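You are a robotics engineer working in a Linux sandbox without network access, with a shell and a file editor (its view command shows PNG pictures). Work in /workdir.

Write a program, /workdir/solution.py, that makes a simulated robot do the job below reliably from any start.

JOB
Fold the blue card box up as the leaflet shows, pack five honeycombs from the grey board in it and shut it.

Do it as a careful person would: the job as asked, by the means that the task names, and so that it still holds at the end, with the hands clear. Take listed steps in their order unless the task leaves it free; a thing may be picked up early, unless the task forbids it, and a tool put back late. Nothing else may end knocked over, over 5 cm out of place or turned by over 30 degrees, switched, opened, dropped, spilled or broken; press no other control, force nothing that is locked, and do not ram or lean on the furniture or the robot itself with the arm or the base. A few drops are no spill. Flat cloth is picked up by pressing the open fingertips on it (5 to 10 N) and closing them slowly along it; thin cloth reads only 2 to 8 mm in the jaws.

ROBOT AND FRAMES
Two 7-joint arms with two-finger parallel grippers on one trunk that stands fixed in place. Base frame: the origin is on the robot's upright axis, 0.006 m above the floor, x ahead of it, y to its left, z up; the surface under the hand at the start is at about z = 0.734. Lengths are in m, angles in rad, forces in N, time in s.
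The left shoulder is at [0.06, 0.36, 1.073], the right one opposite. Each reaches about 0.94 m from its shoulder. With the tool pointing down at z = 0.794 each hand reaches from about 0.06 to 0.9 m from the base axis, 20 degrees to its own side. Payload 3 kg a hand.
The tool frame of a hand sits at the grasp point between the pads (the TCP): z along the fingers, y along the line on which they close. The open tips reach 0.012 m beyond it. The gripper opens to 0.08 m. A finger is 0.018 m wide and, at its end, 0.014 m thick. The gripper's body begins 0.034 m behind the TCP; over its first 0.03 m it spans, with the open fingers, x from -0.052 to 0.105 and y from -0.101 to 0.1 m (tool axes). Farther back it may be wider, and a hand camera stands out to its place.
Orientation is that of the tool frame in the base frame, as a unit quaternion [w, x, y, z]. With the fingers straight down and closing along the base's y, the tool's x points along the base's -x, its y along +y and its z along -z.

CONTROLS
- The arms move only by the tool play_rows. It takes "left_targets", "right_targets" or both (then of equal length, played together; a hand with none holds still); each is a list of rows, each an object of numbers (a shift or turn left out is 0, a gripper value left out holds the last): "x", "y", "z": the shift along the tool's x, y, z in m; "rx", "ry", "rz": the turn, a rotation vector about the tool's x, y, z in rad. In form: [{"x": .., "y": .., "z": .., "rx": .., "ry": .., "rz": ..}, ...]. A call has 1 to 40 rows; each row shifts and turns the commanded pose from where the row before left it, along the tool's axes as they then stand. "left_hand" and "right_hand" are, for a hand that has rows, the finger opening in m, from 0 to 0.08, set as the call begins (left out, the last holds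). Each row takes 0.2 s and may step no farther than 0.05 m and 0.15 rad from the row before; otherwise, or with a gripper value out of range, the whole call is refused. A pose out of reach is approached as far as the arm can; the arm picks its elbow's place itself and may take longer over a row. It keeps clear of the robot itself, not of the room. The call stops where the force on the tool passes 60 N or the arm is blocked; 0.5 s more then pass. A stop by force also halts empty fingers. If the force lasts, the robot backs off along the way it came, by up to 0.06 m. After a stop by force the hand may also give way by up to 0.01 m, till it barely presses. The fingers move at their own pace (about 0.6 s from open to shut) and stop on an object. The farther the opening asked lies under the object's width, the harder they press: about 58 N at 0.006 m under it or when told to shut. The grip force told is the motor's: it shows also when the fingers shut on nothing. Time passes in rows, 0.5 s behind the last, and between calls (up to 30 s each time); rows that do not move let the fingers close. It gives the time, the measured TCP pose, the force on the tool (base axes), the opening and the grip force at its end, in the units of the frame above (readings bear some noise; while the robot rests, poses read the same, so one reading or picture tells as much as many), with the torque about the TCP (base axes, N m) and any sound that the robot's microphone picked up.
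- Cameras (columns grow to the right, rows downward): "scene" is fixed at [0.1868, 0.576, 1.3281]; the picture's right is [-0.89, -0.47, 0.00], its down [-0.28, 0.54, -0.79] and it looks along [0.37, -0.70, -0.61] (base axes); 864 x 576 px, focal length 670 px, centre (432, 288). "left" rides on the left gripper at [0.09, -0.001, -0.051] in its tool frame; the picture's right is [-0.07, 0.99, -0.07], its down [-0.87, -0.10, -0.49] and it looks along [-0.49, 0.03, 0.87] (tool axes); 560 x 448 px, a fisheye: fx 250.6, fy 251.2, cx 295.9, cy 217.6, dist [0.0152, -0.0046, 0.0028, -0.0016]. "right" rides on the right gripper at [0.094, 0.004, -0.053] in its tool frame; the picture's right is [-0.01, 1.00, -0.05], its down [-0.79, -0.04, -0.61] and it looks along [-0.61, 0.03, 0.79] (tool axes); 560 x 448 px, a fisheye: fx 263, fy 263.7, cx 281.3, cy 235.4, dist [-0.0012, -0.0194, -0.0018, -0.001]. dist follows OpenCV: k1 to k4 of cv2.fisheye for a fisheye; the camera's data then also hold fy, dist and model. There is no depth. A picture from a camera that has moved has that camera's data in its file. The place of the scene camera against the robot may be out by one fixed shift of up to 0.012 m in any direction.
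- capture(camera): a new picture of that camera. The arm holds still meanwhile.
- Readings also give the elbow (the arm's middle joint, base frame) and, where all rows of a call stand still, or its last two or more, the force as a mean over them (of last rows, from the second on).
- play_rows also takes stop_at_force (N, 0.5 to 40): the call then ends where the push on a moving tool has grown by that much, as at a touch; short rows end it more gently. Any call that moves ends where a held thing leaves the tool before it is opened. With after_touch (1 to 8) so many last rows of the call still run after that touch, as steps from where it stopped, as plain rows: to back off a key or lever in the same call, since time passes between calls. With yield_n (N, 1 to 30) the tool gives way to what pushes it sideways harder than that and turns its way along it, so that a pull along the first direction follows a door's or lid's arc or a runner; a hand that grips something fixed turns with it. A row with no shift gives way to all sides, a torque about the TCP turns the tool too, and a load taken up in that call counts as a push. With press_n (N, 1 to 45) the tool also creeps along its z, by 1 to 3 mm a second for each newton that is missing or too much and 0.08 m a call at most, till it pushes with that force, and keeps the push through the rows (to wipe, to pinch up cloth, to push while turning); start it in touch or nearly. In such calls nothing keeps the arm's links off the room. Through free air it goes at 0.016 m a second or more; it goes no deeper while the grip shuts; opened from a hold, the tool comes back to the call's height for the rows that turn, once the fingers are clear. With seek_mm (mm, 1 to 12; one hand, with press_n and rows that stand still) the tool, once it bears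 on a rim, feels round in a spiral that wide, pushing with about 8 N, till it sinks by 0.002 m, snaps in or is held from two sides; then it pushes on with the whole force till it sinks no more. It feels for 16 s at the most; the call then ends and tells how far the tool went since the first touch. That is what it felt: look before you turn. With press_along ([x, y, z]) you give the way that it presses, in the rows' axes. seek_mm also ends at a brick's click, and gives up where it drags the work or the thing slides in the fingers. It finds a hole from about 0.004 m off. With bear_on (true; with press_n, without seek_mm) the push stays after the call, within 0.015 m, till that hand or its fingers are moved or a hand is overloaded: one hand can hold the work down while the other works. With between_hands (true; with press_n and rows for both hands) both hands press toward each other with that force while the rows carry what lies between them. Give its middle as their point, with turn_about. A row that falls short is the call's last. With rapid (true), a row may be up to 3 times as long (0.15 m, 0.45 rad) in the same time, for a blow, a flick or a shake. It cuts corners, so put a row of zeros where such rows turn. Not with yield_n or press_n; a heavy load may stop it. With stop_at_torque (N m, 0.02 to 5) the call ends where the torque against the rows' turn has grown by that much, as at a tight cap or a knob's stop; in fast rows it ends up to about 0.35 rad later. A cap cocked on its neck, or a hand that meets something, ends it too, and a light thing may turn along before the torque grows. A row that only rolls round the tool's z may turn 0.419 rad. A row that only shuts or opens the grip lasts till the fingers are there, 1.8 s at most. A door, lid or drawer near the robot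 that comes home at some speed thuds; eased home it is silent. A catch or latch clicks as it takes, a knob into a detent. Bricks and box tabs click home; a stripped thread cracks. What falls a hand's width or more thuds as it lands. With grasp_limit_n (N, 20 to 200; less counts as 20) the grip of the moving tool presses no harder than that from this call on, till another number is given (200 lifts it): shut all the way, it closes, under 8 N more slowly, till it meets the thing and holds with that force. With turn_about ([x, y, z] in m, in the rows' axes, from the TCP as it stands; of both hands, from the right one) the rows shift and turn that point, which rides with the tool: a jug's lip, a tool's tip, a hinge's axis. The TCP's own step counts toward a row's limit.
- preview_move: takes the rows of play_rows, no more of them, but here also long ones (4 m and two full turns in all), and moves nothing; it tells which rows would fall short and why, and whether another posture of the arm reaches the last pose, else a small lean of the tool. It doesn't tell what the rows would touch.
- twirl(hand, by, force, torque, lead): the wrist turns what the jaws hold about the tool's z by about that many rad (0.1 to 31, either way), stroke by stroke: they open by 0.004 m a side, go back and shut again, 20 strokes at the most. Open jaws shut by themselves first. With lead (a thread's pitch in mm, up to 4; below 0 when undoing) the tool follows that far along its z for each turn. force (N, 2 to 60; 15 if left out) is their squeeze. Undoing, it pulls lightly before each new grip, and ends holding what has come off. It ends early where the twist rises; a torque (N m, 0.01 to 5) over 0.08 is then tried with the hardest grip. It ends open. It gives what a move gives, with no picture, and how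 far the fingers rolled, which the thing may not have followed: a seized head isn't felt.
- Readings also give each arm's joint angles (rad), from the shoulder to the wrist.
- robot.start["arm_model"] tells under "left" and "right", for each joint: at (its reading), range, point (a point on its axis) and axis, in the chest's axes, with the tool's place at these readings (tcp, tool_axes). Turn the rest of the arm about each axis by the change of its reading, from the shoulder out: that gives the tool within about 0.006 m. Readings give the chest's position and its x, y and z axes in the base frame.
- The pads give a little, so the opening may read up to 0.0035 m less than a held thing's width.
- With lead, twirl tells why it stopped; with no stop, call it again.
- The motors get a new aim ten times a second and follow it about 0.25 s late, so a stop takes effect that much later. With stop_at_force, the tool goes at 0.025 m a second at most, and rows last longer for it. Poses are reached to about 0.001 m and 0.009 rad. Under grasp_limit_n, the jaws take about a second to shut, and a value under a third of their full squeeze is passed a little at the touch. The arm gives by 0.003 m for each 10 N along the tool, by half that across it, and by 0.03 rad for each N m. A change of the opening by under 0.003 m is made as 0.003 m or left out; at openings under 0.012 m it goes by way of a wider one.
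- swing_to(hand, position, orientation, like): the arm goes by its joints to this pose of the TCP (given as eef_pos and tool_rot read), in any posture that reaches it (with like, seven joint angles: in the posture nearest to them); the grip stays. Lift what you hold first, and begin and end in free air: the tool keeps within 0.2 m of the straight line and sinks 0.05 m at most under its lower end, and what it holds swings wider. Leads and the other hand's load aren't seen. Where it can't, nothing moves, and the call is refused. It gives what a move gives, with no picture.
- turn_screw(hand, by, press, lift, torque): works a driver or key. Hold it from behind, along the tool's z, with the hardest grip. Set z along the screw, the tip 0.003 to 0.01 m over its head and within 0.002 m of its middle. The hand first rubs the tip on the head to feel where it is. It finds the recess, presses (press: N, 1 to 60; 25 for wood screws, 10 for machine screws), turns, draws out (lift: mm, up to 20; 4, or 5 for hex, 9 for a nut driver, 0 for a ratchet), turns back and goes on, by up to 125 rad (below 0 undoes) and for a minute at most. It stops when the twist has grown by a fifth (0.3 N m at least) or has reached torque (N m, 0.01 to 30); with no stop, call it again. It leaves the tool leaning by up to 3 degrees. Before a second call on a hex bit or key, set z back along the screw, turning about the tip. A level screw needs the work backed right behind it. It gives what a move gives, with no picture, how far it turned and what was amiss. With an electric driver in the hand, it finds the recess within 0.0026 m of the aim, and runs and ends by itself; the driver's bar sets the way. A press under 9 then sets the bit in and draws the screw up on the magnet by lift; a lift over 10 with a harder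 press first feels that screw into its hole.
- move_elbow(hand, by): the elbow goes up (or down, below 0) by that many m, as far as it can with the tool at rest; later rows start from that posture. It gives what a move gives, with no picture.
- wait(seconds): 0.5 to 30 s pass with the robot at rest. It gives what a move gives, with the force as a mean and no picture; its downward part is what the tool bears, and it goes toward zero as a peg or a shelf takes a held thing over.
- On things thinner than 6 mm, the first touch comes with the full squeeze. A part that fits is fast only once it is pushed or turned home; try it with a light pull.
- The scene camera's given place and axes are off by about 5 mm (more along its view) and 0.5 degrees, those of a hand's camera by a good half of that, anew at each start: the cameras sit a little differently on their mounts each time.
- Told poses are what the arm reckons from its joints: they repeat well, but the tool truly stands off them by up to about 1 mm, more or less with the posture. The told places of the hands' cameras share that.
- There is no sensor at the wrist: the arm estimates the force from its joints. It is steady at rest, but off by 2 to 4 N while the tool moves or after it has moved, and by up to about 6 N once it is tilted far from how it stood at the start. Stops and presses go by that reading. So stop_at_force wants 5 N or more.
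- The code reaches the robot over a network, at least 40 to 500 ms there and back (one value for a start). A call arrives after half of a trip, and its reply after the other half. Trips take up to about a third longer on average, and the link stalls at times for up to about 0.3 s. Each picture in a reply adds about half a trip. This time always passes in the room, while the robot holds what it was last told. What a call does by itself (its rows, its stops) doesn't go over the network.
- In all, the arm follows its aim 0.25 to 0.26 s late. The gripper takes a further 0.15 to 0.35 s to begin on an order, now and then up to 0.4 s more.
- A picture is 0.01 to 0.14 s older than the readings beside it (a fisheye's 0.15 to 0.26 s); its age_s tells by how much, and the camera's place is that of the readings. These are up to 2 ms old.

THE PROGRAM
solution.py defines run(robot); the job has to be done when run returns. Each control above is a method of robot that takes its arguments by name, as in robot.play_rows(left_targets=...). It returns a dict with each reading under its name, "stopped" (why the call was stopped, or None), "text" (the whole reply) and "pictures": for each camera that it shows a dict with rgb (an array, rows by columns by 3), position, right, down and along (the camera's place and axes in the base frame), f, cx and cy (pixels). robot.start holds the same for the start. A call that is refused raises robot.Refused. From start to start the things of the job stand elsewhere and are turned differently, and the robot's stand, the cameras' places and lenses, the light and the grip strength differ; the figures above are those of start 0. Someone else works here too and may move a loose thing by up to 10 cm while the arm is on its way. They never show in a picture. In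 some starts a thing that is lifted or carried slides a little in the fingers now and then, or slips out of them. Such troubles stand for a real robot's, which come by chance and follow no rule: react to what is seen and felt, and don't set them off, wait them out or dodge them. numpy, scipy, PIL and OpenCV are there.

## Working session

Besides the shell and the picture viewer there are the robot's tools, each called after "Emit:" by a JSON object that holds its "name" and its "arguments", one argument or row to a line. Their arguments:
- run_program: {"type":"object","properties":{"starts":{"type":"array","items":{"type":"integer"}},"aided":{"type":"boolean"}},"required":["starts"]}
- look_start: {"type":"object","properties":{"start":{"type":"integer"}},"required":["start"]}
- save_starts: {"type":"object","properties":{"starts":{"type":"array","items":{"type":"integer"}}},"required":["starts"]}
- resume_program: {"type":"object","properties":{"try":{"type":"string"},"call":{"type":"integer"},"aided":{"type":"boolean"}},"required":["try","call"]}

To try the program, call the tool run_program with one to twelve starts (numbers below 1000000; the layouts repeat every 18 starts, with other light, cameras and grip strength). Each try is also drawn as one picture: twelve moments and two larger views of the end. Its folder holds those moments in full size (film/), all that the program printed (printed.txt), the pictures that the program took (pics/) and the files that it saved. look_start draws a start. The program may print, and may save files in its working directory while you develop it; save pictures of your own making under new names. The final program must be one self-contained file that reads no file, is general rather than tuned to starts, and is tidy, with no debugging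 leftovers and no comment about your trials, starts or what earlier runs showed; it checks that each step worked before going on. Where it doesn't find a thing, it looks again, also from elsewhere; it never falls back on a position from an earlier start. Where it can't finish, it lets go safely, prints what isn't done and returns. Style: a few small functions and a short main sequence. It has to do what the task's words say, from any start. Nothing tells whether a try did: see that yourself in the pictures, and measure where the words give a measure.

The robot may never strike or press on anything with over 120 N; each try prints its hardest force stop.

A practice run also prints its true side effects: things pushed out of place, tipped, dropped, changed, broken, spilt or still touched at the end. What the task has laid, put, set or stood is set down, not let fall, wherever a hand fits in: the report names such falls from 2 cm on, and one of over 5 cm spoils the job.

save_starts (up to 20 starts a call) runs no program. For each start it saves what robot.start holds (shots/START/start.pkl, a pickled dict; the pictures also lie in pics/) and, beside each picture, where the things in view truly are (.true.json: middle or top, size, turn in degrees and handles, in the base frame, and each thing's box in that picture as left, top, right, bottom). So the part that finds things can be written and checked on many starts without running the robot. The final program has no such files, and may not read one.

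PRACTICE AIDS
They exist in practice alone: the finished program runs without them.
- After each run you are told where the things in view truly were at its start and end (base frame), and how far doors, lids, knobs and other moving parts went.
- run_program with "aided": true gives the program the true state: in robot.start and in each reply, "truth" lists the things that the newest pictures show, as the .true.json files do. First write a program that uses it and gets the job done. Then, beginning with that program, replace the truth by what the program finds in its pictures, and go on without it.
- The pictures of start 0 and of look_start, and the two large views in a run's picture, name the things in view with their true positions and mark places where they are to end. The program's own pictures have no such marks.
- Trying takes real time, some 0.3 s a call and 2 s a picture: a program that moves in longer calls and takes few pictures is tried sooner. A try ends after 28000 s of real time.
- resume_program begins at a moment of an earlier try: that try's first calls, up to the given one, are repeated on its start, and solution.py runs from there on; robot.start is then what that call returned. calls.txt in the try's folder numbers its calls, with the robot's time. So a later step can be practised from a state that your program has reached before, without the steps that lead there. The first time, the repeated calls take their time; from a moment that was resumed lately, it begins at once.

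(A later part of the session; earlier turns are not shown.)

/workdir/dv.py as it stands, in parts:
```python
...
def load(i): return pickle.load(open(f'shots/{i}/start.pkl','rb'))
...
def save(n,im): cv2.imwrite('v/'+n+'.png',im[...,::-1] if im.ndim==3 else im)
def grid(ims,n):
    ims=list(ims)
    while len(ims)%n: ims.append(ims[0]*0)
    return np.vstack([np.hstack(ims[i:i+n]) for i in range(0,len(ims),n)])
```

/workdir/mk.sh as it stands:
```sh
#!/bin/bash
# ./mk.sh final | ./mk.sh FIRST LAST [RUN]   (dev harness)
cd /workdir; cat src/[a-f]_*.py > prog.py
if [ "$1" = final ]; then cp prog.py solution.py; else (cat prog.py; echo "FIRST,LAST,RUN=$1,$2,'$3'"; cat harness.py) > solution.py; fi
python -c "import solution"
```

```bash
cd /workdir && cat src/d_fold.py src/e_pack.py src/f_main.py harness.py
```

```text
# ---------------------------------------------------------------- folding

def feel_edge(bot, hand, edge, out, width=0):
    """Set a fingertip on the table against the card's edge; return the offset from its pose."""
    outside = pose(9 * out) @ edge
    bot.move(hand, [pose(90 * Z) @ outside, pose(45 * Z) @ outside], width=width)
    bot.ease(hand, pose(8 * Z) @ outside, limit=8)
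    offset = bot.touch(hand) * Z
    if offset[2] > 2.2:
        raise Stuck("the finger came down on the card, not beside it")
    bot.move(hand, [pose(offset) @ outside, pose(offset - 5 * out) @ edge], 3)
    return offset + out * ((bot.tip(hand, 0 * Z) - edge[:3, 3]) @ out)


def crease(bot, hand, name, root, angle, cameras):
    """Lift a flat panel by its edge and bend it over so far that it springs back to upright."""
    away, outline = PANELS[name][2:]
    out, root = heading(away), np.r_[root, 0.0]
    depth = max((outline - root[:2]) @ out[:2])
    flank = np.array([0, 14 * np.sign(heading(cameras[0] + 90) @ out), 12])
    pusher = flank if cameras[0] == cameras[1] else np.array(HEEL)

    def arc(a, bite=4.5):
        share, radius = np.interp(a, [65, 105], [0, 1]), depth - np.interp(a, [50, 85], [bite, 9])
        return tool(root + radius * heading(a) @ [out, Z, Z], np.interp(share, [0, 1], cameras),
                    np.interp(a, [10, 50], [0, 14]), away, flank + share * (pusher - flank))

    root += feel_edge(bot, hand, arc(0, 0), out)
    bot.ease(hand, [arc(a) for a in range(0, angle + 1, 5)])
    bot.wait(7)
    bot.move(hand, [arc(a) for a in range(angle, 59, -15)] + [pose(15 * out + 50 * Z) @ arc(60)], 12)


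def fold_side(bot, hand):
    s = SIGN[hand]
    crease(bot, hand, f"{hand} side", (81.5 * s, -45 * s), 150, (180 + 90 * s, 270 + 90 * s))


def fold_ears(bot, hand):
    """Sweep the two ears at this hand's end of the box in with the pads of the open fingers."""
    end = -SIGN[hand]
    for s, seconds in (-end, 1), (end, 5):
        def push(u, v, z=11):
            return tool([s * (u - 38), end * v, z], 90 * end, 10, point=HEEL)

        sweep = [push(*[84, 73.3] + 46 * heading(90 + a)[:2]) for a in range(-30, 91, 10)]
        bot.move(hand, [pose(85 * Z) @ sweep[0], pose(50 * Z) @ sweep[0]], width=76)
        bot.ease(hand, sweep[0], limit=8)
        bot.ease(hand, sweep + [push(38, 45)], limit=25)
        bot.wait(seconds)
        bot.move(hand, [push(38, 100), push(38, 105, 70)], 15)


def fold_front(bot):
    """Raise the front wall, and roll its top and the inner wall over the ears."""
    flank, pad = (0, -30.5, 12), (0, -16.5, 12)

    def hand(v, z, lean, point, tilt=10):
        return pose([15, v, z] + offset, turn([0, 1, 0], tilt) @ tool(Z, 0, lean, 270)[:3, :3], point)

    def lift(a, bite=0):
        v, z, _ = heading(a) * (np.interp(a, [0, 15, 65, 92], [91.5, 92, 91, 84]) - bite)
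        share = np.interp(a, [5, 50], [0, 1])
        return hand(-76.5 - v, z, 20 * share, flank, 10 * share)

    def roll(a):
        v, z, _ = heading(a) * np.interp(a, [0, 90], [43, 36])
        return hand(v - 73, z + 48, 20, flank)

    offset = 0 * Z
    offset = feel_edge(bot, RIGHT, lift(0, -3.3), heading(270), 33)
    bot.move(RIGHT, [lift(0), lift(10), lift(5), lift(3, -9), lift(0, -9), lift(0)], 3)
    bot.ease(RIGHT, [lift(a) for a in range(5, 91, 5)] + [roll(a) for a in range(75, 29, -15)])
    tuck = [(-49, 56, 20), (-46, 48, 20), (-48, 60, 20), (-57, 60, 20), (-52, 53, 20),
            (-47.5, 45, 20), (-46.5, 35, 10), (-48.5, 25, 0), (-48.5, 14, 0)]
    bot.ease(RIGHT, [hand(*mark, pad) for mark in tuck], 3)
    bot.ease(RIGHT, hand(-48.5, 13, 0, pad, 0), 3)
    for width in 27, 21, 15:
        bot.move(RIGHT, [tool([15, width / 2 - 80.5, 13] + offset, 0)] * 2, width=width)
    latch(bot, offset)


def latch(bot, offset):
    """Push the inner wall's foot over the slots and draw it down till its tabs click home."""
    for push in 0, 2, 4:
        def pad(v, z):
            return tool([15, v, z] + offset, 0, point=(0, -10, 12))

        bot.move(RIGHT, [pad(-65, 13), pad(-77 - push, 13)], 1.5, 20)
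        heard = bot.told.get("heard", "")
        bot.move(RIGHT, pad(-77 - push, 3 - push), 0.5)
        heard += bot.told.get("heard", "")
        bot.move(RIGHT, pad(-65, 9), 1.5)
        if "click" in heard:
            break
    bot.move(RIGHT, [pad(-63, 12), pad(-63, 65)], 10)
    bot.move(RIGHT, [tool([15, -66, 65] + offset, 0)] * 4, width=0)
    if bot.touch(RIGHT, 30, 25) - offset[2] > 50:
        raise Stuck("the inner wall's tabs aren't in their slots")


def fold_wing(bot, side):
    crease(bot, LEFT, f"{side} wing", (77.2 * SIGN[side], 236), 155, (90, 90))


def fold_flap(bot):
    crease(bot, LEFT, "flap", (0, 264.5), 155, (180, 90))


def raise_back(bot):
    """Take the flap and draw the lid up by it, which bends the back wall's crease only."""
    def arc(a, radius=189.5):
        v, z, _ = radius * heading(a)
        return tool([50, 76.5 + v, 1.5 + z], 180, 0.27 * a, 270, (0, 0, 19))

    bot.move(LEFT, [pose(90 * Z) @ arc(0), pose(45 * Z) @ arc(0)], width=50)
    bot.ease(LEFT, arc(0, 188), limit=8)
    bot.move(LEFT, [arc(0, 188)] * 5, width=0)
    if not 1 < bot.width(LEFT) < 6:
        raise Stuck("the flap isn't between the fingers")
    bot.move(LEFT, [arc(a) for a in range(2, 87, 4)], 8)
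    bot.wait(6)
    bot.move(LEFT, [arc(75), arc(65), arc(52)], 15)
    bot.move(LEFT, [arc(52)] * 3, width=60)
    bot.move(LEFT, [pose([0, -12, 45]) @ arc(52), tool([0, 200, 230], 180)], 15)


# ---------------------------------------------------------------- packing and shutting

SLOTS = np.array([(0, 2, 0), (-29, 38, 0), (29, 38, 0), (-29, -34, 0), (29, -34, 0)], float)


def peer(bot, spot, height, foot):
    """The honeycombs that the right hand's camera sees from straight above a spot."""
    eye = (92, 0, -52)
    posts = [tool(spot + height * Z, camera, 15, camera + 180, eye) for camera in range(270, 169, -20)]
    bot.move(RIGHT, max(posts, key=lambda post: min(slack(RIGHT, bot.frame @ post), 25)), 40)
    bot.settle(RIGHT)
    return honeycombs(bot.see(RIGHT)[0], bot.frame, spot, foot)


def best_grasp(bot, comb, others):
    """The room beside the fingers and the camera's heading for the best pair of flats."""
    middle, flat, width = comb
    walls = edges(bot.folds)[0]
    things = [(point, 14) for point in walls[walls[:, 2] > 20]]
    things += [(other, size * 0.58) for other, _, size in others if np.linalg.norm(other - middle) > 15]

    def room(camera):
        return min(max(abs((point - middle) @ heading(camera + 90)) - width / 2 - 14,
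                       abs((point - middle) @ heading(camera)) - 9) - size for point, size in things)

    cameras = 170 + (flat + 90 - 170) % 60 + np.array([0, 60, 120])
    return max((min(room(camera), 15) - abs(camera - 250) / 100, camera) for camera in cameras)


def move_comb(bot, comb, others, target):
    """Take a honeycomb by two flats and set it down at the target, if it stays in the fingers."""
    middle, _, width = comb
    room, camera = best_grasp(bot, comb, others)
    opening = width + 2 * np.clip(room / 2, 3, 7)
    bot.move(RIGHT, [tool(middle + z * Z, camera) for z in (90, 55)], width=opening)
    foot = bot.touch(RIGHT)
    if foot > 25:
        raise Stuck("the fingers came down on something")
    bot.move(RIGHT, tool(middle + (foot + 5) * Z, camera), 5)
    bot.move(RIGHT, [tool(middle + (foot + 5) * Z, camera)] * 7, width=0, grasp_limit_n=20)
    width = bot.width(RIGHT)
    if width < 12:
        raise Stuck("no honeycomb is between the fingers")
    bot.move(RIGHT, [tool(middle + 60 * Z, camera), tool(target + 60 * Z, 270)], 20)
    bot.ease(RIGHT, tool(target + 28 * Z, 270), limit=8)
    bot.touch(RIGHT)
    bot.move(RIGHT, [bot.shifted(RIGHT, 0.5 * Z)] * 4, width=width + 7)
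    bot.move(RIGHT, bot.shifted(RIGHT, 60 * Z), 15)


def pack(bot):
    """Fill the five places in the tray, looking anew at the tray and the board each time."""
    for _ in range(12):
        inside = peer(bot, 0 * Z, 190, 3)
        free = [slot for slot in SLOTS if all(np.linalg.norm(c[0] - slot) > 12 for c in inside)]
        if not free:
            return
        board = carry(bot.local(np.eye(4)), bot.table.board)[0] * [1, 1, 0]
        loose = [comb for comb in peer(bot, board, 230, 18)
                 if np.linalg.norm(SLOTS - comb[0], axis=1).min() > 60]
        if not loose:
            break
        spot = max(loose, key=lambda comb: best_grasp(bot, comb, loose))[0]
        near = peer(bot, spot, 170, 18)
        move_comb(bot, min(near, key=lambda comb: np.linalg.norm(comb[0] - spot)), near, free[0])
    raise Stuck("not all five honeycombs are in the box")


def shut(bot):
    """The left hand rolls the lid over with its palm; the right backs the box, then tucks the flap."""
    def back(v, z, lean):
        return tool([0, v, z], 180, lean, 90, (0, -14, 12))

    def front(v, z):
        return tool([0, v, z], 270, 15, point=HEEL)

    def flap(a):
        return front(*[-54, 104.7] - 28 * heading(a - 3)[:2])

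    bot.move(LEFT, [back(340, 200, 5), back(340, 50, 12)], width=0)
    bot.ease(LEFT, back(340, 8, 12), limit=8)
    bot.move(RIGHT, [front(-90, 110), front(-90, 60)], width=0, grasp_limit_n=200)
    bot.ease(RIGHT, [front(-90, 36), front(-79, 36)], limit=8)
    bot.ease(LEFT, [back(305, 8, 12), back(250, 30, 25), back(170, 80, 30), back(110, 85, 30),
                    back(85, 70, 30), back(79, 40, 30), back(79, 39, 21), back(79, 37, 12)], limit=15)
    bot.move(RIGHT, [front(-125, 36), front(-120, 100)], 15)
    bot.ease(LEFT, back(79, 31, 0), limit=15)
    bot.ease(RIGHT, [pose([0, -10, 0]) @ flap(35), *map(flap, (45, 60, 75, 90))], limit=15)
    if bot.play({LEFT: [back(79, 31, -6), back(79, 31, -12)],
                 RIGHT: [front(-61.5, 63), front(-66, 55)]}, 3, stop_at_force=15):
        raise Stuck("the flap doesn't go in behind the front wall")
    bot.move(RIGHT, [front(-100, 60), front(-160, 100)], 15)
    bot.ease(LEFT, back(84, 31, -20), 2, limit=15)
    bot.move(LEFT, [back(90, 45, -10), back(150, 120, 0)], 15)
    bot.move(RIGHT, [tool([0, -52, 100], 270), tool([0, -52, 75], 270)])
    bot.ease(RIGHT, tool([0, -52, 48], 270), 3, limit=15)
    bot.wait(6)


# ---------------------------------------------------------------- the job

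# Stations: where the arms work best, and the points of the box frame that their work needs.
FOR_TRAY = {"ideal": (540, 130, 0, -40), "yaws": range(-50, -29, 5),
            "fingers": [(-160, 45), (160, -45), (0, -190), (0, -225), (-82, -77), (125, -135)],
            "palms": [(-240, 45), (190, 125)],
            "wrists": [(LEFT, -185, 45), (LEFT, 70, 160), (RIGHT, 185, -45), (RIGHT, -70, -160),
                       (RIGHT, 35, -245)]}
FOR_LID = {"ideal": (530, 115, 0, -10), "yaws": range(-20, 6, 5),
           "fingers": [(-148, 236), (148, 236), (0, 330), (-82, -77)],
           "palms": [(-235, 236), (235, 236), (0, 450)],
           "wrists": [(LEFT, -175, 236), (LEFT, 175, 236), (LEFT, 0, 400), (RIGHT, -18, 88)]}

# Holds: which hand pins the card, how, and with how many N.
LEFT_ON_FLOOR = LEFT, tool([-40, 44, 3], 135, 11), 33
RIGHT_ON_FLOOR = RIGHT, tool([40, -44, 3], 315, 11), 33
ON_LID = RIGHT, tool([0, 153, 3], 270, 18, 255), 42
IN_TRAY = RIGHT, tool([-45, -42, 3], 270, 4), 30

# Folds: station, hold, the move with its arguments, and the angles that it leaves.
FOLDS = [
    (FOR_TRAY, LEFT_ON_FLOOR, (fold_side, RIGHT), {"right side": 87}),
    (FOR_TRAY, RIGHT_ON_FLOOR, (fold_side, LEFT), {"left side": 87}),
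    (FOR_TRAY, RIGHT_ON_FLOOR, (fold_ears, LEFT), {"left back ear": 82, "right back ear": 82}),
    (FOR_TRAY, LEFT_ON_FLOOR, (fold_ears, RIGHT), {"left front ear": 85, "right front ear": 85}),
    (FOR_TRAY, LEFT_ON_FLOOR, (fold_front,), {"front": 90, "top": 88, "inner": 92}),
    (FOR_LID, ON_LID, (fold_wing, LEFT), {"left wing": 90}),
    (FOR_LID, ON_LID, (fold_wing, RIGHT), {"right wing": 90}),
    (FOR_LID, ON_LID, (fold_flap,), {"flap": 92}),
    (FOR_LID, IN_TRAY, (raise_back,), {"back": 38, "flap": 52})]


def achieved(bot, angles):
    """Whether the pictures show creases nearer to these angles than to their former ones."""
    bot.withdraw()
    views = bot.see("scene", *(hand for hand in HANDS if hand not in bot.holds))

    def score(share):
        partly = {name: share * a + (1 - share) * bot.folds.get(name, 0) for name, a in angles.items()}
        return match(views, bot.frame, {**bot.folds, **partly}, 5)

    return max(map(score, (0.8, 0.9, 1))) > max(map(score, (0, 0.2, 0.4, 0.6))) - 20


def fold(bot, station, hold, action, angles):
    """Make one fold and check it; try again where it didn't take."""
    for _ in range(3):
        secure(bot, station, hold)
        action[0](bot, *action[1:])
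        if achieved(bot, angles):
            bot.folds.update(angles)
            return
    raise Stuck("not folded: " + ", ".join(angles))


def run(robot):
    bot = Bot(robot)
    survey(bot)
    secure(bot, FOR_TRAY)
    calibrate(bot)
    for step in FOLDS:
        fold(bot, *step)
    bot.release()
    pack(bot)
    secure(bot, FOR_LID)
    shut(bot)
    bot.withdraw()
# ---- dev harness
import sys,pickle,glob,time,traceback
sys.path.insert(0,'/workdir');import kin
from lib import SH
np.set_printoptions(precision=1,suppress=True,linewidth=200)
OUT=[];TRACE=[];PICS=[]
def say(*a): OUT.append(' '.join(map(str,a)));open('dev.txt','w').write('\n'.join(OUT)+'\n')
class Spy:
    def __init__(s,robot):
        s.r=robot;s.start=robot.start;s.Refused=robot.Refused;s.n=0;s.T={};s.bot=None;s.low=(999,);s.last=robot.start;s.note(robot.start)
        s.arms={h:kin.Arm(pickle.load(open('/workdir/shots/11/start.pkl','rb')),h) for h in HANDS}
    def note(s,r):
        s.fresh={}
        for t in r.get('truth') or []:
            if t['name'].startswith('blue'):s.T[t['name'][14:]]=s.fresh[t['name'][14:]]=t
    def angles(s,T=None): return {SH[k]:round(t['now']) for k,t in (s.T if T is None else T).items() if 'now' in t}
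    def err(s):
        if '' not in s.T:return ''
        t=s.T[''];return s.bot.local(pose(np.array(t['centre'])*1000-1.5*Z))[:3,3],round(float((t['yaw']-s.bot.place[3]+180)%360-180),1)
    def __getattr__(s,name):
        def call(**k):
            r=getattr(s.r,name)(**k);s.n+=1;s.note(r)
            st=[f'{f.name}:{f.lineno}' for f in traceback.extract_stack() if f.name not in('call','play','move','ease','run','fold','<lambda>','wrap','<listcomp>') and 'solution' in f.filename]
            if name=='capture':
                p=dict(r['pictures'][k['camera']]);p['rgb']=cv2.imencode('.png',p['rgb'])[1];PICS.append((s.n,k['camera'],p,s.bot.place.copy(),dict(s.bot.folds),dict(s.bot.mounts),dict(s.T),[t for t in r.get('truth') or [] if t['name']=='honeycomb']));return r
            s.last=r;c=kin.clearance(s.arms,{h:r[h+'_joint angles'] for h in HANDS});s.low=min(s.low,(*c,s.n))
            ex={k:v for k,v in r.items() if not any(w in k for w in('eef','tool_rot','ft_force','torque','width','gripper_force','joint','elbow','chest','text','truth','pictures','stopped','mean force','still press','so far')) and k!='t'}
            if r['stopped'] and 'as much as was asked' not in r['stopped']:ex['stopped']=r['stopped'][:130]
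            if ex:say('  !',s.n,st[-1],str(ex)[:260])
            s.bot.told=r;R=s.bot.frame[:3,:3]
            TRACE.append(dict(n=s.n,t=r['t'],st=st,A=s.angles(s.fresh),err=s.err(),stop=bool(r['stopped']),hands=[h for h in HANDS if h+'_targets' in k],tip={h:s.bot.tip(h) for h in HANDS},F={h:R.T@r[h+'_ft_force'] for h in HANDS},W={h:r[h+'_width']*1000 for h in HANDS},dev={h:R.T@(s.bot.measured(h)-s.bot.aims[h])[:3,3] for h in HANDS},q={h:r[h+'_joint angles'] for h in HANDS},c=c,combs=[(s.bot.local(pose(np.array(t['centre'])*1000))[:3,3],t['yaw']-s.bot.place[3],t['tilt']) for t in r.get('truth') or [] if t['name']=='honeycomb']))
            return r
        return call
def logged(name,fmt):
    f=globals()[name]
    def wrap(*a,**k):
        try:r=f(*a,**k)
        except Stuck as e:say('  X',name,a[0].robot.n,str(e)[:150]);raise
        m=fmt(r,*a)
        if m:say('  ',name,m)
        return r
    globals()[name]=wrap
logged('slide',lambda r,b,g:f'{b.robot.n} to {b.place} goal {g} err {b.robot.err()}')
logged('achieved',lambda r,b,g:'' if r else f'NO {b.robot.n} {g} {b.robot.angles()}')
STAGES=[('survey',survey),('slide',lambda b:secure(b,FOR_TRAY)),('calib',calibrate)]+[(list(s[3])[0],lambda b,s=s:fold(b,*s)) for s in FOLDS]+[('pack',lambda b:(b.release(),pack(b))),('shut',lambda b:(secure(b,FOR_LID),shut(b),b.withdraw()))]
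def run(robot):
    spy=Spy(robot);bot=spy.bot=Bot(spy)
    if FIRST:
        S=[pickle.load(open(f,'rb')) for f in glob.glob(f'/workdir/runs/{RUN}*/state{FIRST}.pkl')];s=min(S,key=lambda s:abs(s['t']-robot.start['t'])+np.linalg.norm(s['p']-bot.aims[LEFT]))
        bot.place,bot.folds,bot.holds,spy.T,spy.n=s['place'],s['folds'],s['holds'],s['T'],s['n'];bot.mounts.update(s['mounts']);bot.table=Table.__new__(Table);bot.table.__dict__=s['table']
    try:
        for i,(name,f) in list(enumerate(STAGES))[FIRST:LAST+1]:
            old=spy.angles();spy.low=(999,)
            try:f(bot)
            finally:say(i,name,'call',spy.n,'t',round(spy.last['t']),'err',*spy.err(),' '.join(f'{k}={v}' for k,v in spy.angles().items() if abs(v-old.get(k,0))>1),'clr',*spy.low)
            pickle.dump(dict(t=spy.last['t'],p=bot.aims[LEFT],n=spy.n,place=bot.place,folds=bot.folds,holds=bot.holds,mounts=bot.mounts,T=spy.T,table=bot.table.__dict__),open(f'state{i+1}.pkl','wb'))
    except Exception as e:
        say('FAILED',repr(e)[:200],[f'{f.name}:{f.lineno}' for f in traceback.extract_tb(e.__traceback__)][1:]);print(OUT[-1][:150]);bot.see('scene',*HANDS)
    finally:pickle.dump(TRACE,open('trace.pkl','wb'));pickle.dump(PICS,open('pics.pkl','wb'))
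```

```bash
cd /workdir; cat t21.py; cat t20.py; cat t17.py
```

```text
from t20 import *
from t17 import true_place,load,truth,grid,save
import time
L=[]
for i in range(18):
    t0=time.time();b=Mock();b.place=true_place(truth(i));M={c:np.zeros(6) for c in ('scene',*HANDS)}
    V=[View(c,p,M) for j in (i,i+18) for c,p in load(j)['pictures'].items()];T=b.table=Table(V,b.place[2])
    im=np.dstack([(T.room==0)*200,(T.rim>0)*120,T.rim*0]).astype(np.uint8);im=cv2.resize(im,None,fx=2,fy=2,interpolation=0)
    def dots(P,c,r=0):
        for p in P.reshape(-1,3):cv2.circle(im,tuple(int(x) for x in ((p[:2]-T.CORNER)/2.5)[::-1]),r,c,-1)
    dots(T.board,(255,255,0),6);o=[]
    for st,steps,col in (FOR_TRAY,FOLDS[:5],(255,255,255)),(FOR_LID,FOLDS[5:],(255,255,0)):
        g=best_place(b,st);m=np.min(list(margins(steps,[(g[0],g[1],g[3])]).values()),0)[0];o.append(f'{g[[0,1,3]].astype(int)} m{m.astype(int)}')
        dots(carry(b.frame,edges(b.folds,3)[0]),(0,0,255)) if not b.folds else 0
        for k in range(6):
            if np.linalg.norm((b.place-g)*[1,1,0,4])<22:break
            try:gr,r=best_grips(b,best_route(b,g))
            except Stuck:o.append('STUCK');break
            c=carry(r,edges(b.folds,10)[0]);mm=ana.margin(r,'left',[gr[LEFT]],gr[RIGHT]).min(0)
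            o.append(f'({len(r)} room {T.least(T.room,c).min():.0f} rim {T.least(T.rim,c).min():.0f} {mm[:2].astype(int)})');b.place=np.r_[r[-1][:3,3],b.place[3]+np.degrees(between(b.frame,r[-1])[1][2])]
        dots(carry(b.frame,edges(b.folds,3)[0]),col)
        for s in steps:b.folds.update(s[3])
    print(i,*o,round(time.time()-t0));im=im[::-1,::-1][40:380,30:530].copy();cv2.putText(im,str(i),(3,25),0,1,(255,0,255),2);L.append(cv2.resize(im,(320,218),interpolation=cv2.INTER_AREA))
save('a',grid(L,5))
# offline: clearance of the exact choreography on a grid of stations
import prog as P, ana, numpy as np
from prog import *
class Mock(Bot):
    def __init__(s):s.place=np.zeros(4);s.folds={};s.holds={};s.aims={h:np.eye(4) for h in HANDS};s.rec=[];s.told={'heard':'click','left_width':.003}
    def measured(s,h):return s.aims[h]
    def play(s,paths,step,width=None,**k):
        for h,p in paths.items():
            p=np.reshape(p,(-1,4,4));s.rec+=[(h,T) for T in p[::-3]];s.aims[h]=p[-1]
    def touch(s,h,lowest=0,force=0):return 0
    def wait(s,t):pass
def feel(bot,hand,edge,out,width=0):
    bot.move(hand,pose(9*out+90*Z)@edge);bot.move(hand,pose(9*out)@edge);return 0*Z
P.feel_edge=feel
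def margins(steps,L):
    FR=ana.frames(L);M={}
    for st,hold,act,ang in steps:
        b=Mock();act[0](b,*act[1:]);M[list(ang)[0]]=ana.margin(FR,b.rec[0][0],[T for h,T in b.rec],hold[1])
    return M
if __name__=='__main__':
  X=range(460,661,30);Y=range(-20,301,40)
  for steps,YAW in (FOLDS[:5],(-55,-50,-45,-40,-35,-30,-25)),(FOLDS[5:],(-25,-20,-15,-10,-5,0,5)):
    M=margins(steps,[(x,y,a) for a in YAW for y in Y for x in X]);m=np.min(list(M.values()),0);r=np.minimum(m[:,1],m[:,2]*3);print(YAW,list(Y)[::-1])
    for t,s in('reach',r),('clear',np.where(r>0,m[:,0],-99)):
        s=s.reshape(len(YAW),len(Y),len(X));print(t)
        for i in range(len(X))[::-1]:print(X[i],'  '.join(''.join('.' if v==-99 or v<0 and t=='reach' else '-' if v<0 else str(min(9,int(v//10))) for v in s[a,::-1,i]) for a in range(len(YAW))))
    print({k:(v[r>0,0].min().round().item(),v[r>0,0].max().round().item()) for k,v in M.items()})
import time
from dv import load,truth,grid,save
exec(open('src/a_geo.py').read()+open('src/b_see.py').read())
def true_place(T):
    g=lambda n:next((np.array(t['centre'])*1000 for t in T if t['name']=='blue card box'+n),None)
    c=g('');yaw=next(t['yaw'] for t in T if t['name']=='blue card box')
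    a=g(' lid flap');a=g(' lid') if a is None else a;b=g(' inner wall');b=c if b is None else b
    if a is not None: yaw=np.degrees(np.arctan2(-(a-b)[0],(a-b)[1]))
    return np.r_[c-[0,0,1.5],yaw]
if __name__=='__main__':
  L=[];E=[];R=[];t0=time.time();P,N=edges({})
  for i in range(36):
    s=load(i);tp=true_place(truth(i));M={c:np.zeros(6) for c in s['pictures']}
    V=[View(c,p,M) for c,p in s['pictures'].items()]
    p=find_blank(V,740);e0=p-tp
    v=[x for x in V if x.name=='left'];p[2]=tp[2];p=refine(v,{},p);E.append(np.r_[e0[[0,1,3]],(p-tp)[[0,1,3]],match(v,level(*p),{},5)])
    p=refine(v,{},p,['left']);S=v[0].shows(v[0].card,carry(level(*p),P[:,None]+N[:,None]*np.linspace(-6,6,25)[:,None]));R.append(np.where((S[:,0]>.5)&(S[:,-1]<-.5),S.mean(1)*6.25,np.nan))
    if i%3==1:
        for x in V:
            if x.name!='right':
                im=np.dstack([x.wax*255,np.maximum(-x.card,0)*150+x.wax*160+np.maximum(x.card,0)*120,np.maximum(x.card,0)*255]).astype(np.uint8);L.append(cv2.resize(im,(220,170),interpolation=cv2.INTER_AREA))
  np.set_printoptions(precision=1,suppress=True,linewidth=200);E=np.array(E);print(time.time()-t0,'max',abs(E).max(0),'std',E.std(0),'mean',E.mean(0),E[:,-1].min())
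  R=np.array(R);im=np.full((680,400,3),255,np.uint8);f=lambda p:(int(200+p[0]*1.35),int(430-p[1]*1.35))
  for p,n,r in zip(P,N,R.T):
    cv2.circle(im,f(p),1,(0,0,0))
    if np.isfinite(r).sum()>10:cv2.line(im,f(p),f(p+n*np.nanmedian(r)*8),(255,0,0))
  save('a',np.hstack([grid(L,6),im]))
```

```bash
cd /workdir && cat dv.py ana.py; ls runs | tail -3; ls runs/044*; python - <<'E'
from dv import *
import cv2
L=[]
for i in range(18):
    s=load(i);im=cv2.resize(s['pictures']['scene']['rgb'],(384,256),interpolation=cv2.INTER_AREA);cv2.putText(im,str(i),(3,25),0,1,(255,0,255),2);L.append(im)
save('b',grid(L,5))
E
```

```text
import json,numpy as np,pickle,cv2
def load(i): return pickle.load(open(f'shots/{i}/start.pkl','rb'))
def truth(i):
    T={}
    for c in ['scene','left','right']:
        for t in json.load(open(f'shots/{i}/pics/000_{c}.true.json'))['things']:
            T[(t['name'],tuple(t.get('centre',[0])))]=t
    return list(T.values())
def project(cam,P):
    P=np.asarray(P,float)
    q=(P-np.array(cam['position']))@np.array([cam['right'],cam['down'],cam['along']]).T
    if 'dist' in cam:
        r=np.hypot(q[...,0],q[...,1])+1e-12;th=np.arctan2(r,q[...,2]);k=cam['dist']
        s=th*(1+k[0]*th**2+k[1]*th**4+k[2]*th**6+k[3]*th**8)/r
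    else: s=1/np.maximum(q[...,2],1e-6)
    return np.stack([cam['cx']+cam['f']*s*q[...,0],cam['cy']+cam.get('fy',cam['f'])*s*q[...,1]],-1)
def top(cam,x0,x1,y0,y1,z,res):
    X,Y=np.meshgrid(np.arange(x1,x0,-res),np.arange(y1,y0,-res),indexing='ij')
    uv=project(cam,np.stack([X,Y,X*0+z],-1)).astype(np.float32)
    return cv2.remap(np.asarray(cam['rgb']),uv[...,0],uv[...,1],cv2.INTER_LINEAR)
def save(n,im): cv2.imwrite('v/'+n+'.png',im[...,::-1] if im.ndim==3 else im)
def grid(ims,n):
    ims=list(ims)
    while len(ims)%n: ims.append(ims[0]*0)
    return np.vstack([np.hstack(ims[i:i+n]) for i in range(0,len(ims),n)])
from lib import *
U=lambda v:v/np.linalg.norm(v,axis=-1,keepdims=True)
dot=lambda a,b:(a*b).sum(-1,keepdims=True)
def arm(h,T,sw=50):
    g=1 if h=='left' else -1;S=np.array([60,360*g,1073.]);t=lambda *p:T[:,:3,:3]@np.array(p,float)+T[:,:3,3];z=T[:,:3,2];P=t(0,0,-207);E=S+0*P
    for _ in range(8):
        o=U(E-P-z*dot(E-P,z));W=P+88*o;d=np.linalg.norm(W-S,axis=1,keepdims=True);n=(W-S)/d;up=U(Z-n*n[:,2:]);side=np.cross(up,n)*g
        a=(326.6**2-392.8**2+d*d)/(2*d);r=np.sqrt(np.maximum(326.6**2-a*a,0));k=up*np.cos(np.radians(sw))+side*np.sin(np.radians(sw));E=S+n*a+k*r
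        El=E;f=U(W-E);E=E+82*U(k-f*dot(k,f))
    f=U(W-E);y=np.cross(z,o)*-g
    y=y*np.sign(dot(y,-side))if 0 else y
    C=[(W-384*f,W-215*f,58,3),(W-190*f+55*y,W+90*y,38,5),(W-10*y,W+85*y,52,3),(W,P,48,3),(t(0,0,-250),t(0,0,-135),47,4),(t(0,62,-125),t(0,62,-125),34,1),(t(0,-74,-88),t(0,74,-88),33,7),(t(0,-82,-55),t(0,82,-55),22,8),(t(60,0,-80),t(102,0,-62),24,2),(t(0,0,-25),t(0,0,0),20,2)]
    B=np.stack([a+(b-a)*k for a,b,r,n in C for k in np.linspace(0,1,n)],1);R=np.array([r for a,b,r,n in C for k in range(n)])
    x=T[:,:3,0];q7=np.degrees(np.arctan2(dot(np.cross(-o,x),-z)*g,dot(-o,x)))[:,0]  # camera vs forearm heading, + = own side
    m7=np.abs((q7+45+180)%360-180)-17
    return B.astype(np.float32),R.astype(np.float32),np.minimum(d[:,0]-295,690-d[:,0]),m7
def margin(FR,h,path,hold,sw=50):
    g=HANDS[h=='left'];B,R,m,m7=arm(g,FR@hold,sw);c=np.full(len(FR),999.)
    for T in path:
        A,_,n,n7=arm(h,FR@T,sw);m=np.minimum(m,n);m7=np.minimum(m7,n7)
        D=np.sqrt(np.maximum((A*A).sum(-1)[:,:,None]+(B*B).sum(-1)[:,None]-2*A@B.transpose(0,2,1),0));c=np.minimum(c,(D-R-R[:,None]).min((1,2)))
    return np.stack([c,m,m7],1)
def frames(L): return np.array([pose([x,y,742],turn(Z,a)) for x,y,a in L])
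def arcs(c,d,L,A,cams,lean=14):
    D=heading(d);y=np.sign(att(cams[0])[:,1]@-D);P=np.array([0,14*y,12.]);Q=np.array([-9,0,12.]) if cams[1]!=cams[0] else P;c=np.r_[c,0.]
    def arc(a,r=None):
        k=np.interp(a,[65,105],[0,1]);r=r or np.interp(a,[50,85],[L-4.5,L-8]);cs,n=heading(a)[:2]
        return at(c+D*r*cs+Z*r*n,att(cams[0]*(1-k)+cams[1]*k,np.interp(a,[10,50],[0,lean]),d),P*(1-k)+Q*k)
    return [arc(0,L+9)]+[arc(a) for a in (40,65,80,105,A)]
if __name__=='__main__':
    FR=frames(((490,100,0),(490,100,15),(450,200,20),(600,50,10),(520,0,10)))
    for T in at([0,149,3],att(270,10)),at([-30,149,3],att(270,18,240)):print(margin(FR,'left',arcs((77.2,236),0,37.3,150,(90,90)),T).T)
042_start11
043_start11
044_start11
calls.txt
film
film.png
log.pkl
pics
printed.txt
shots.pkl
solution.py
```

View /workdir/v/b.png

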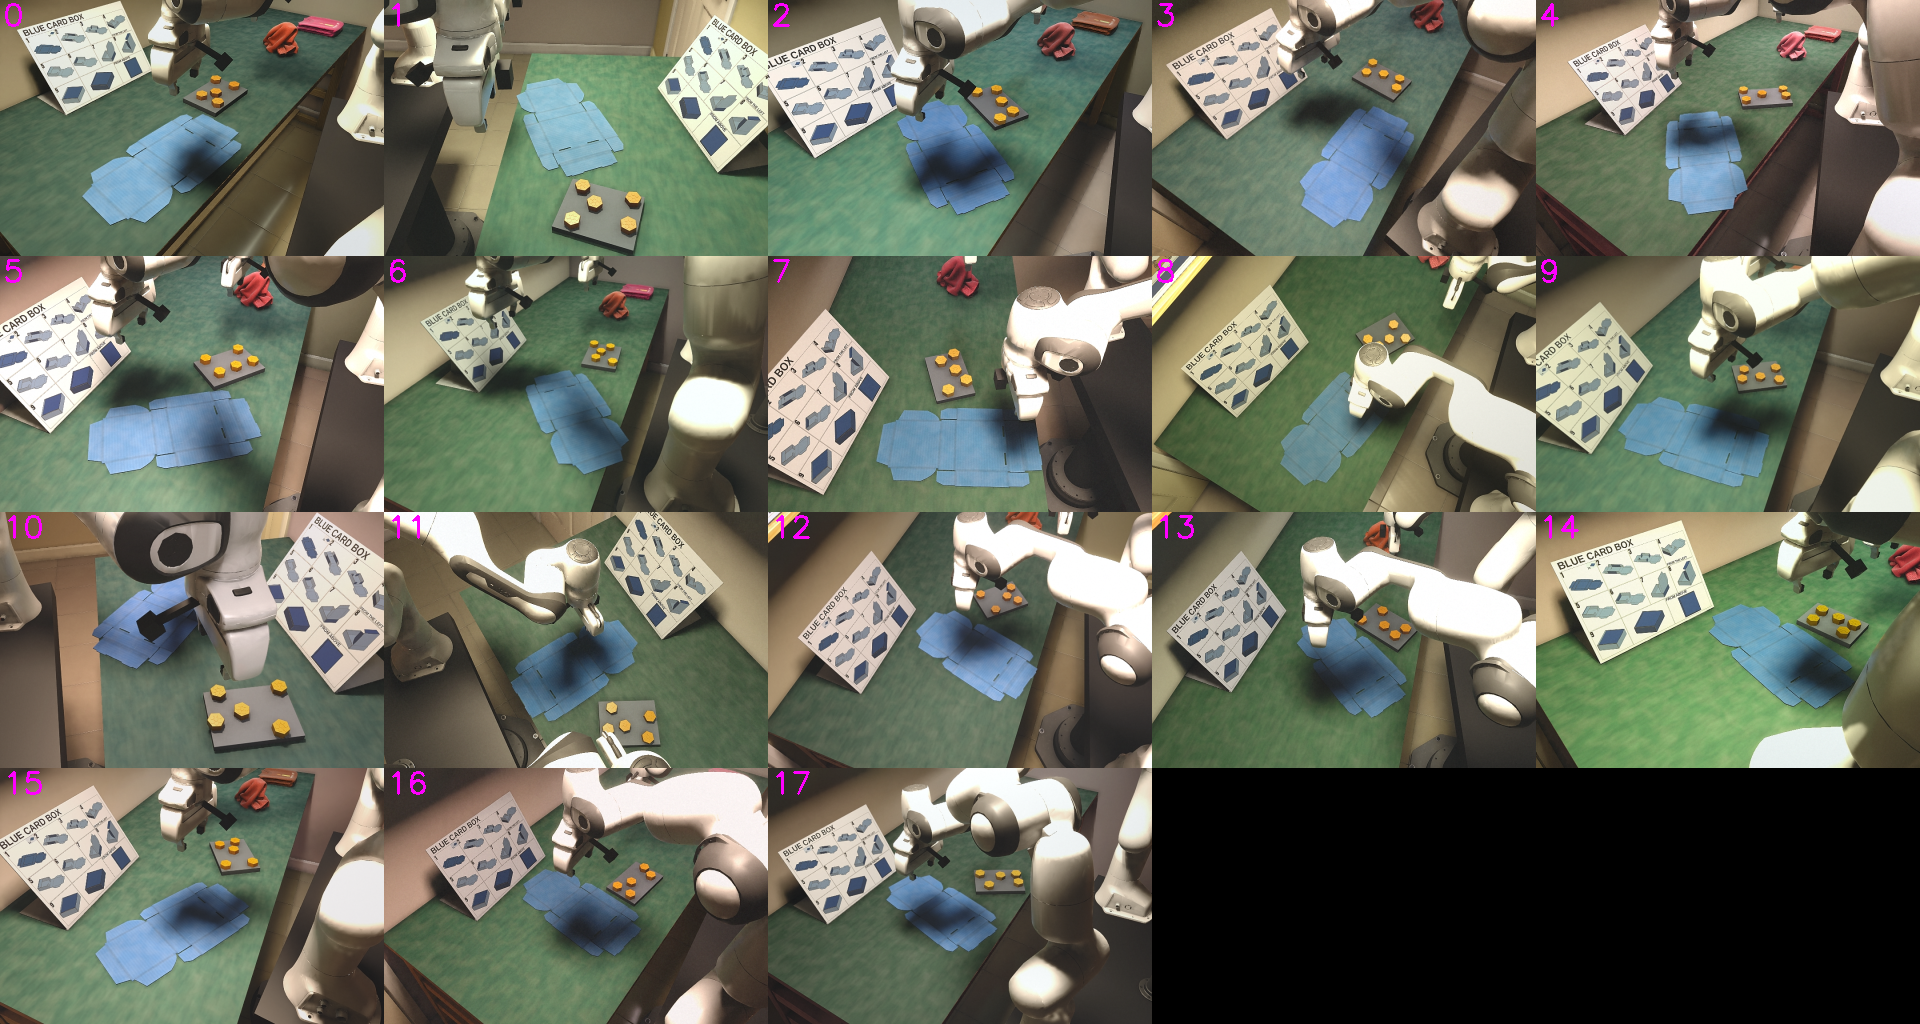

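View /workdir/start0/pics/000_scene.png

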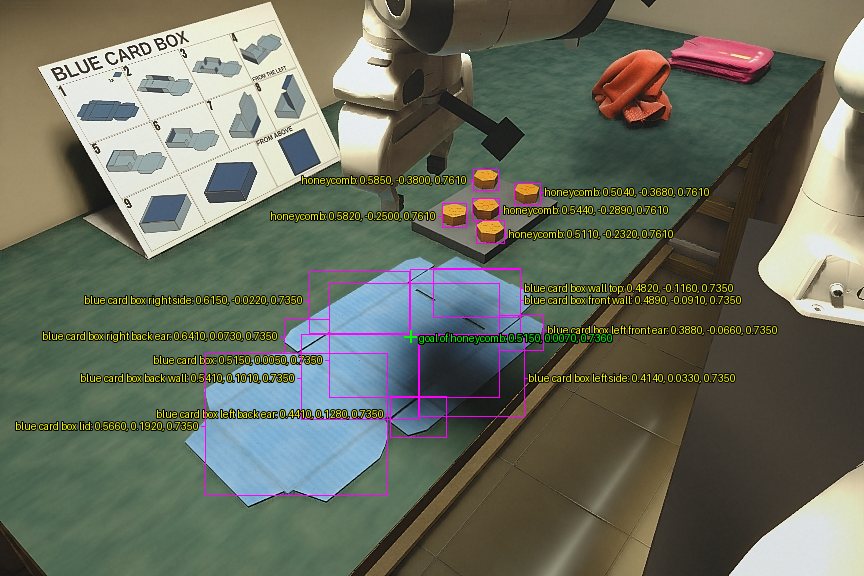

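```bash
cd /workdir && python - <<'E'
from dv import *
import cv2
a=load(14)['pictures']['scene']['rgb'][10:350,20:420]
b=load(0)['pictures']['scene']['rgb'][0:272,30:350]
save('b',np.hstack([cv2.resize(a,(800,680),interpolation=cv2.INTER_CUBIC),cv2.resize(b,(800,680),interpolation=cv2.INTER_CUBIC)]))
E
./mk.sh 0 2
```

```text
(no output)
```

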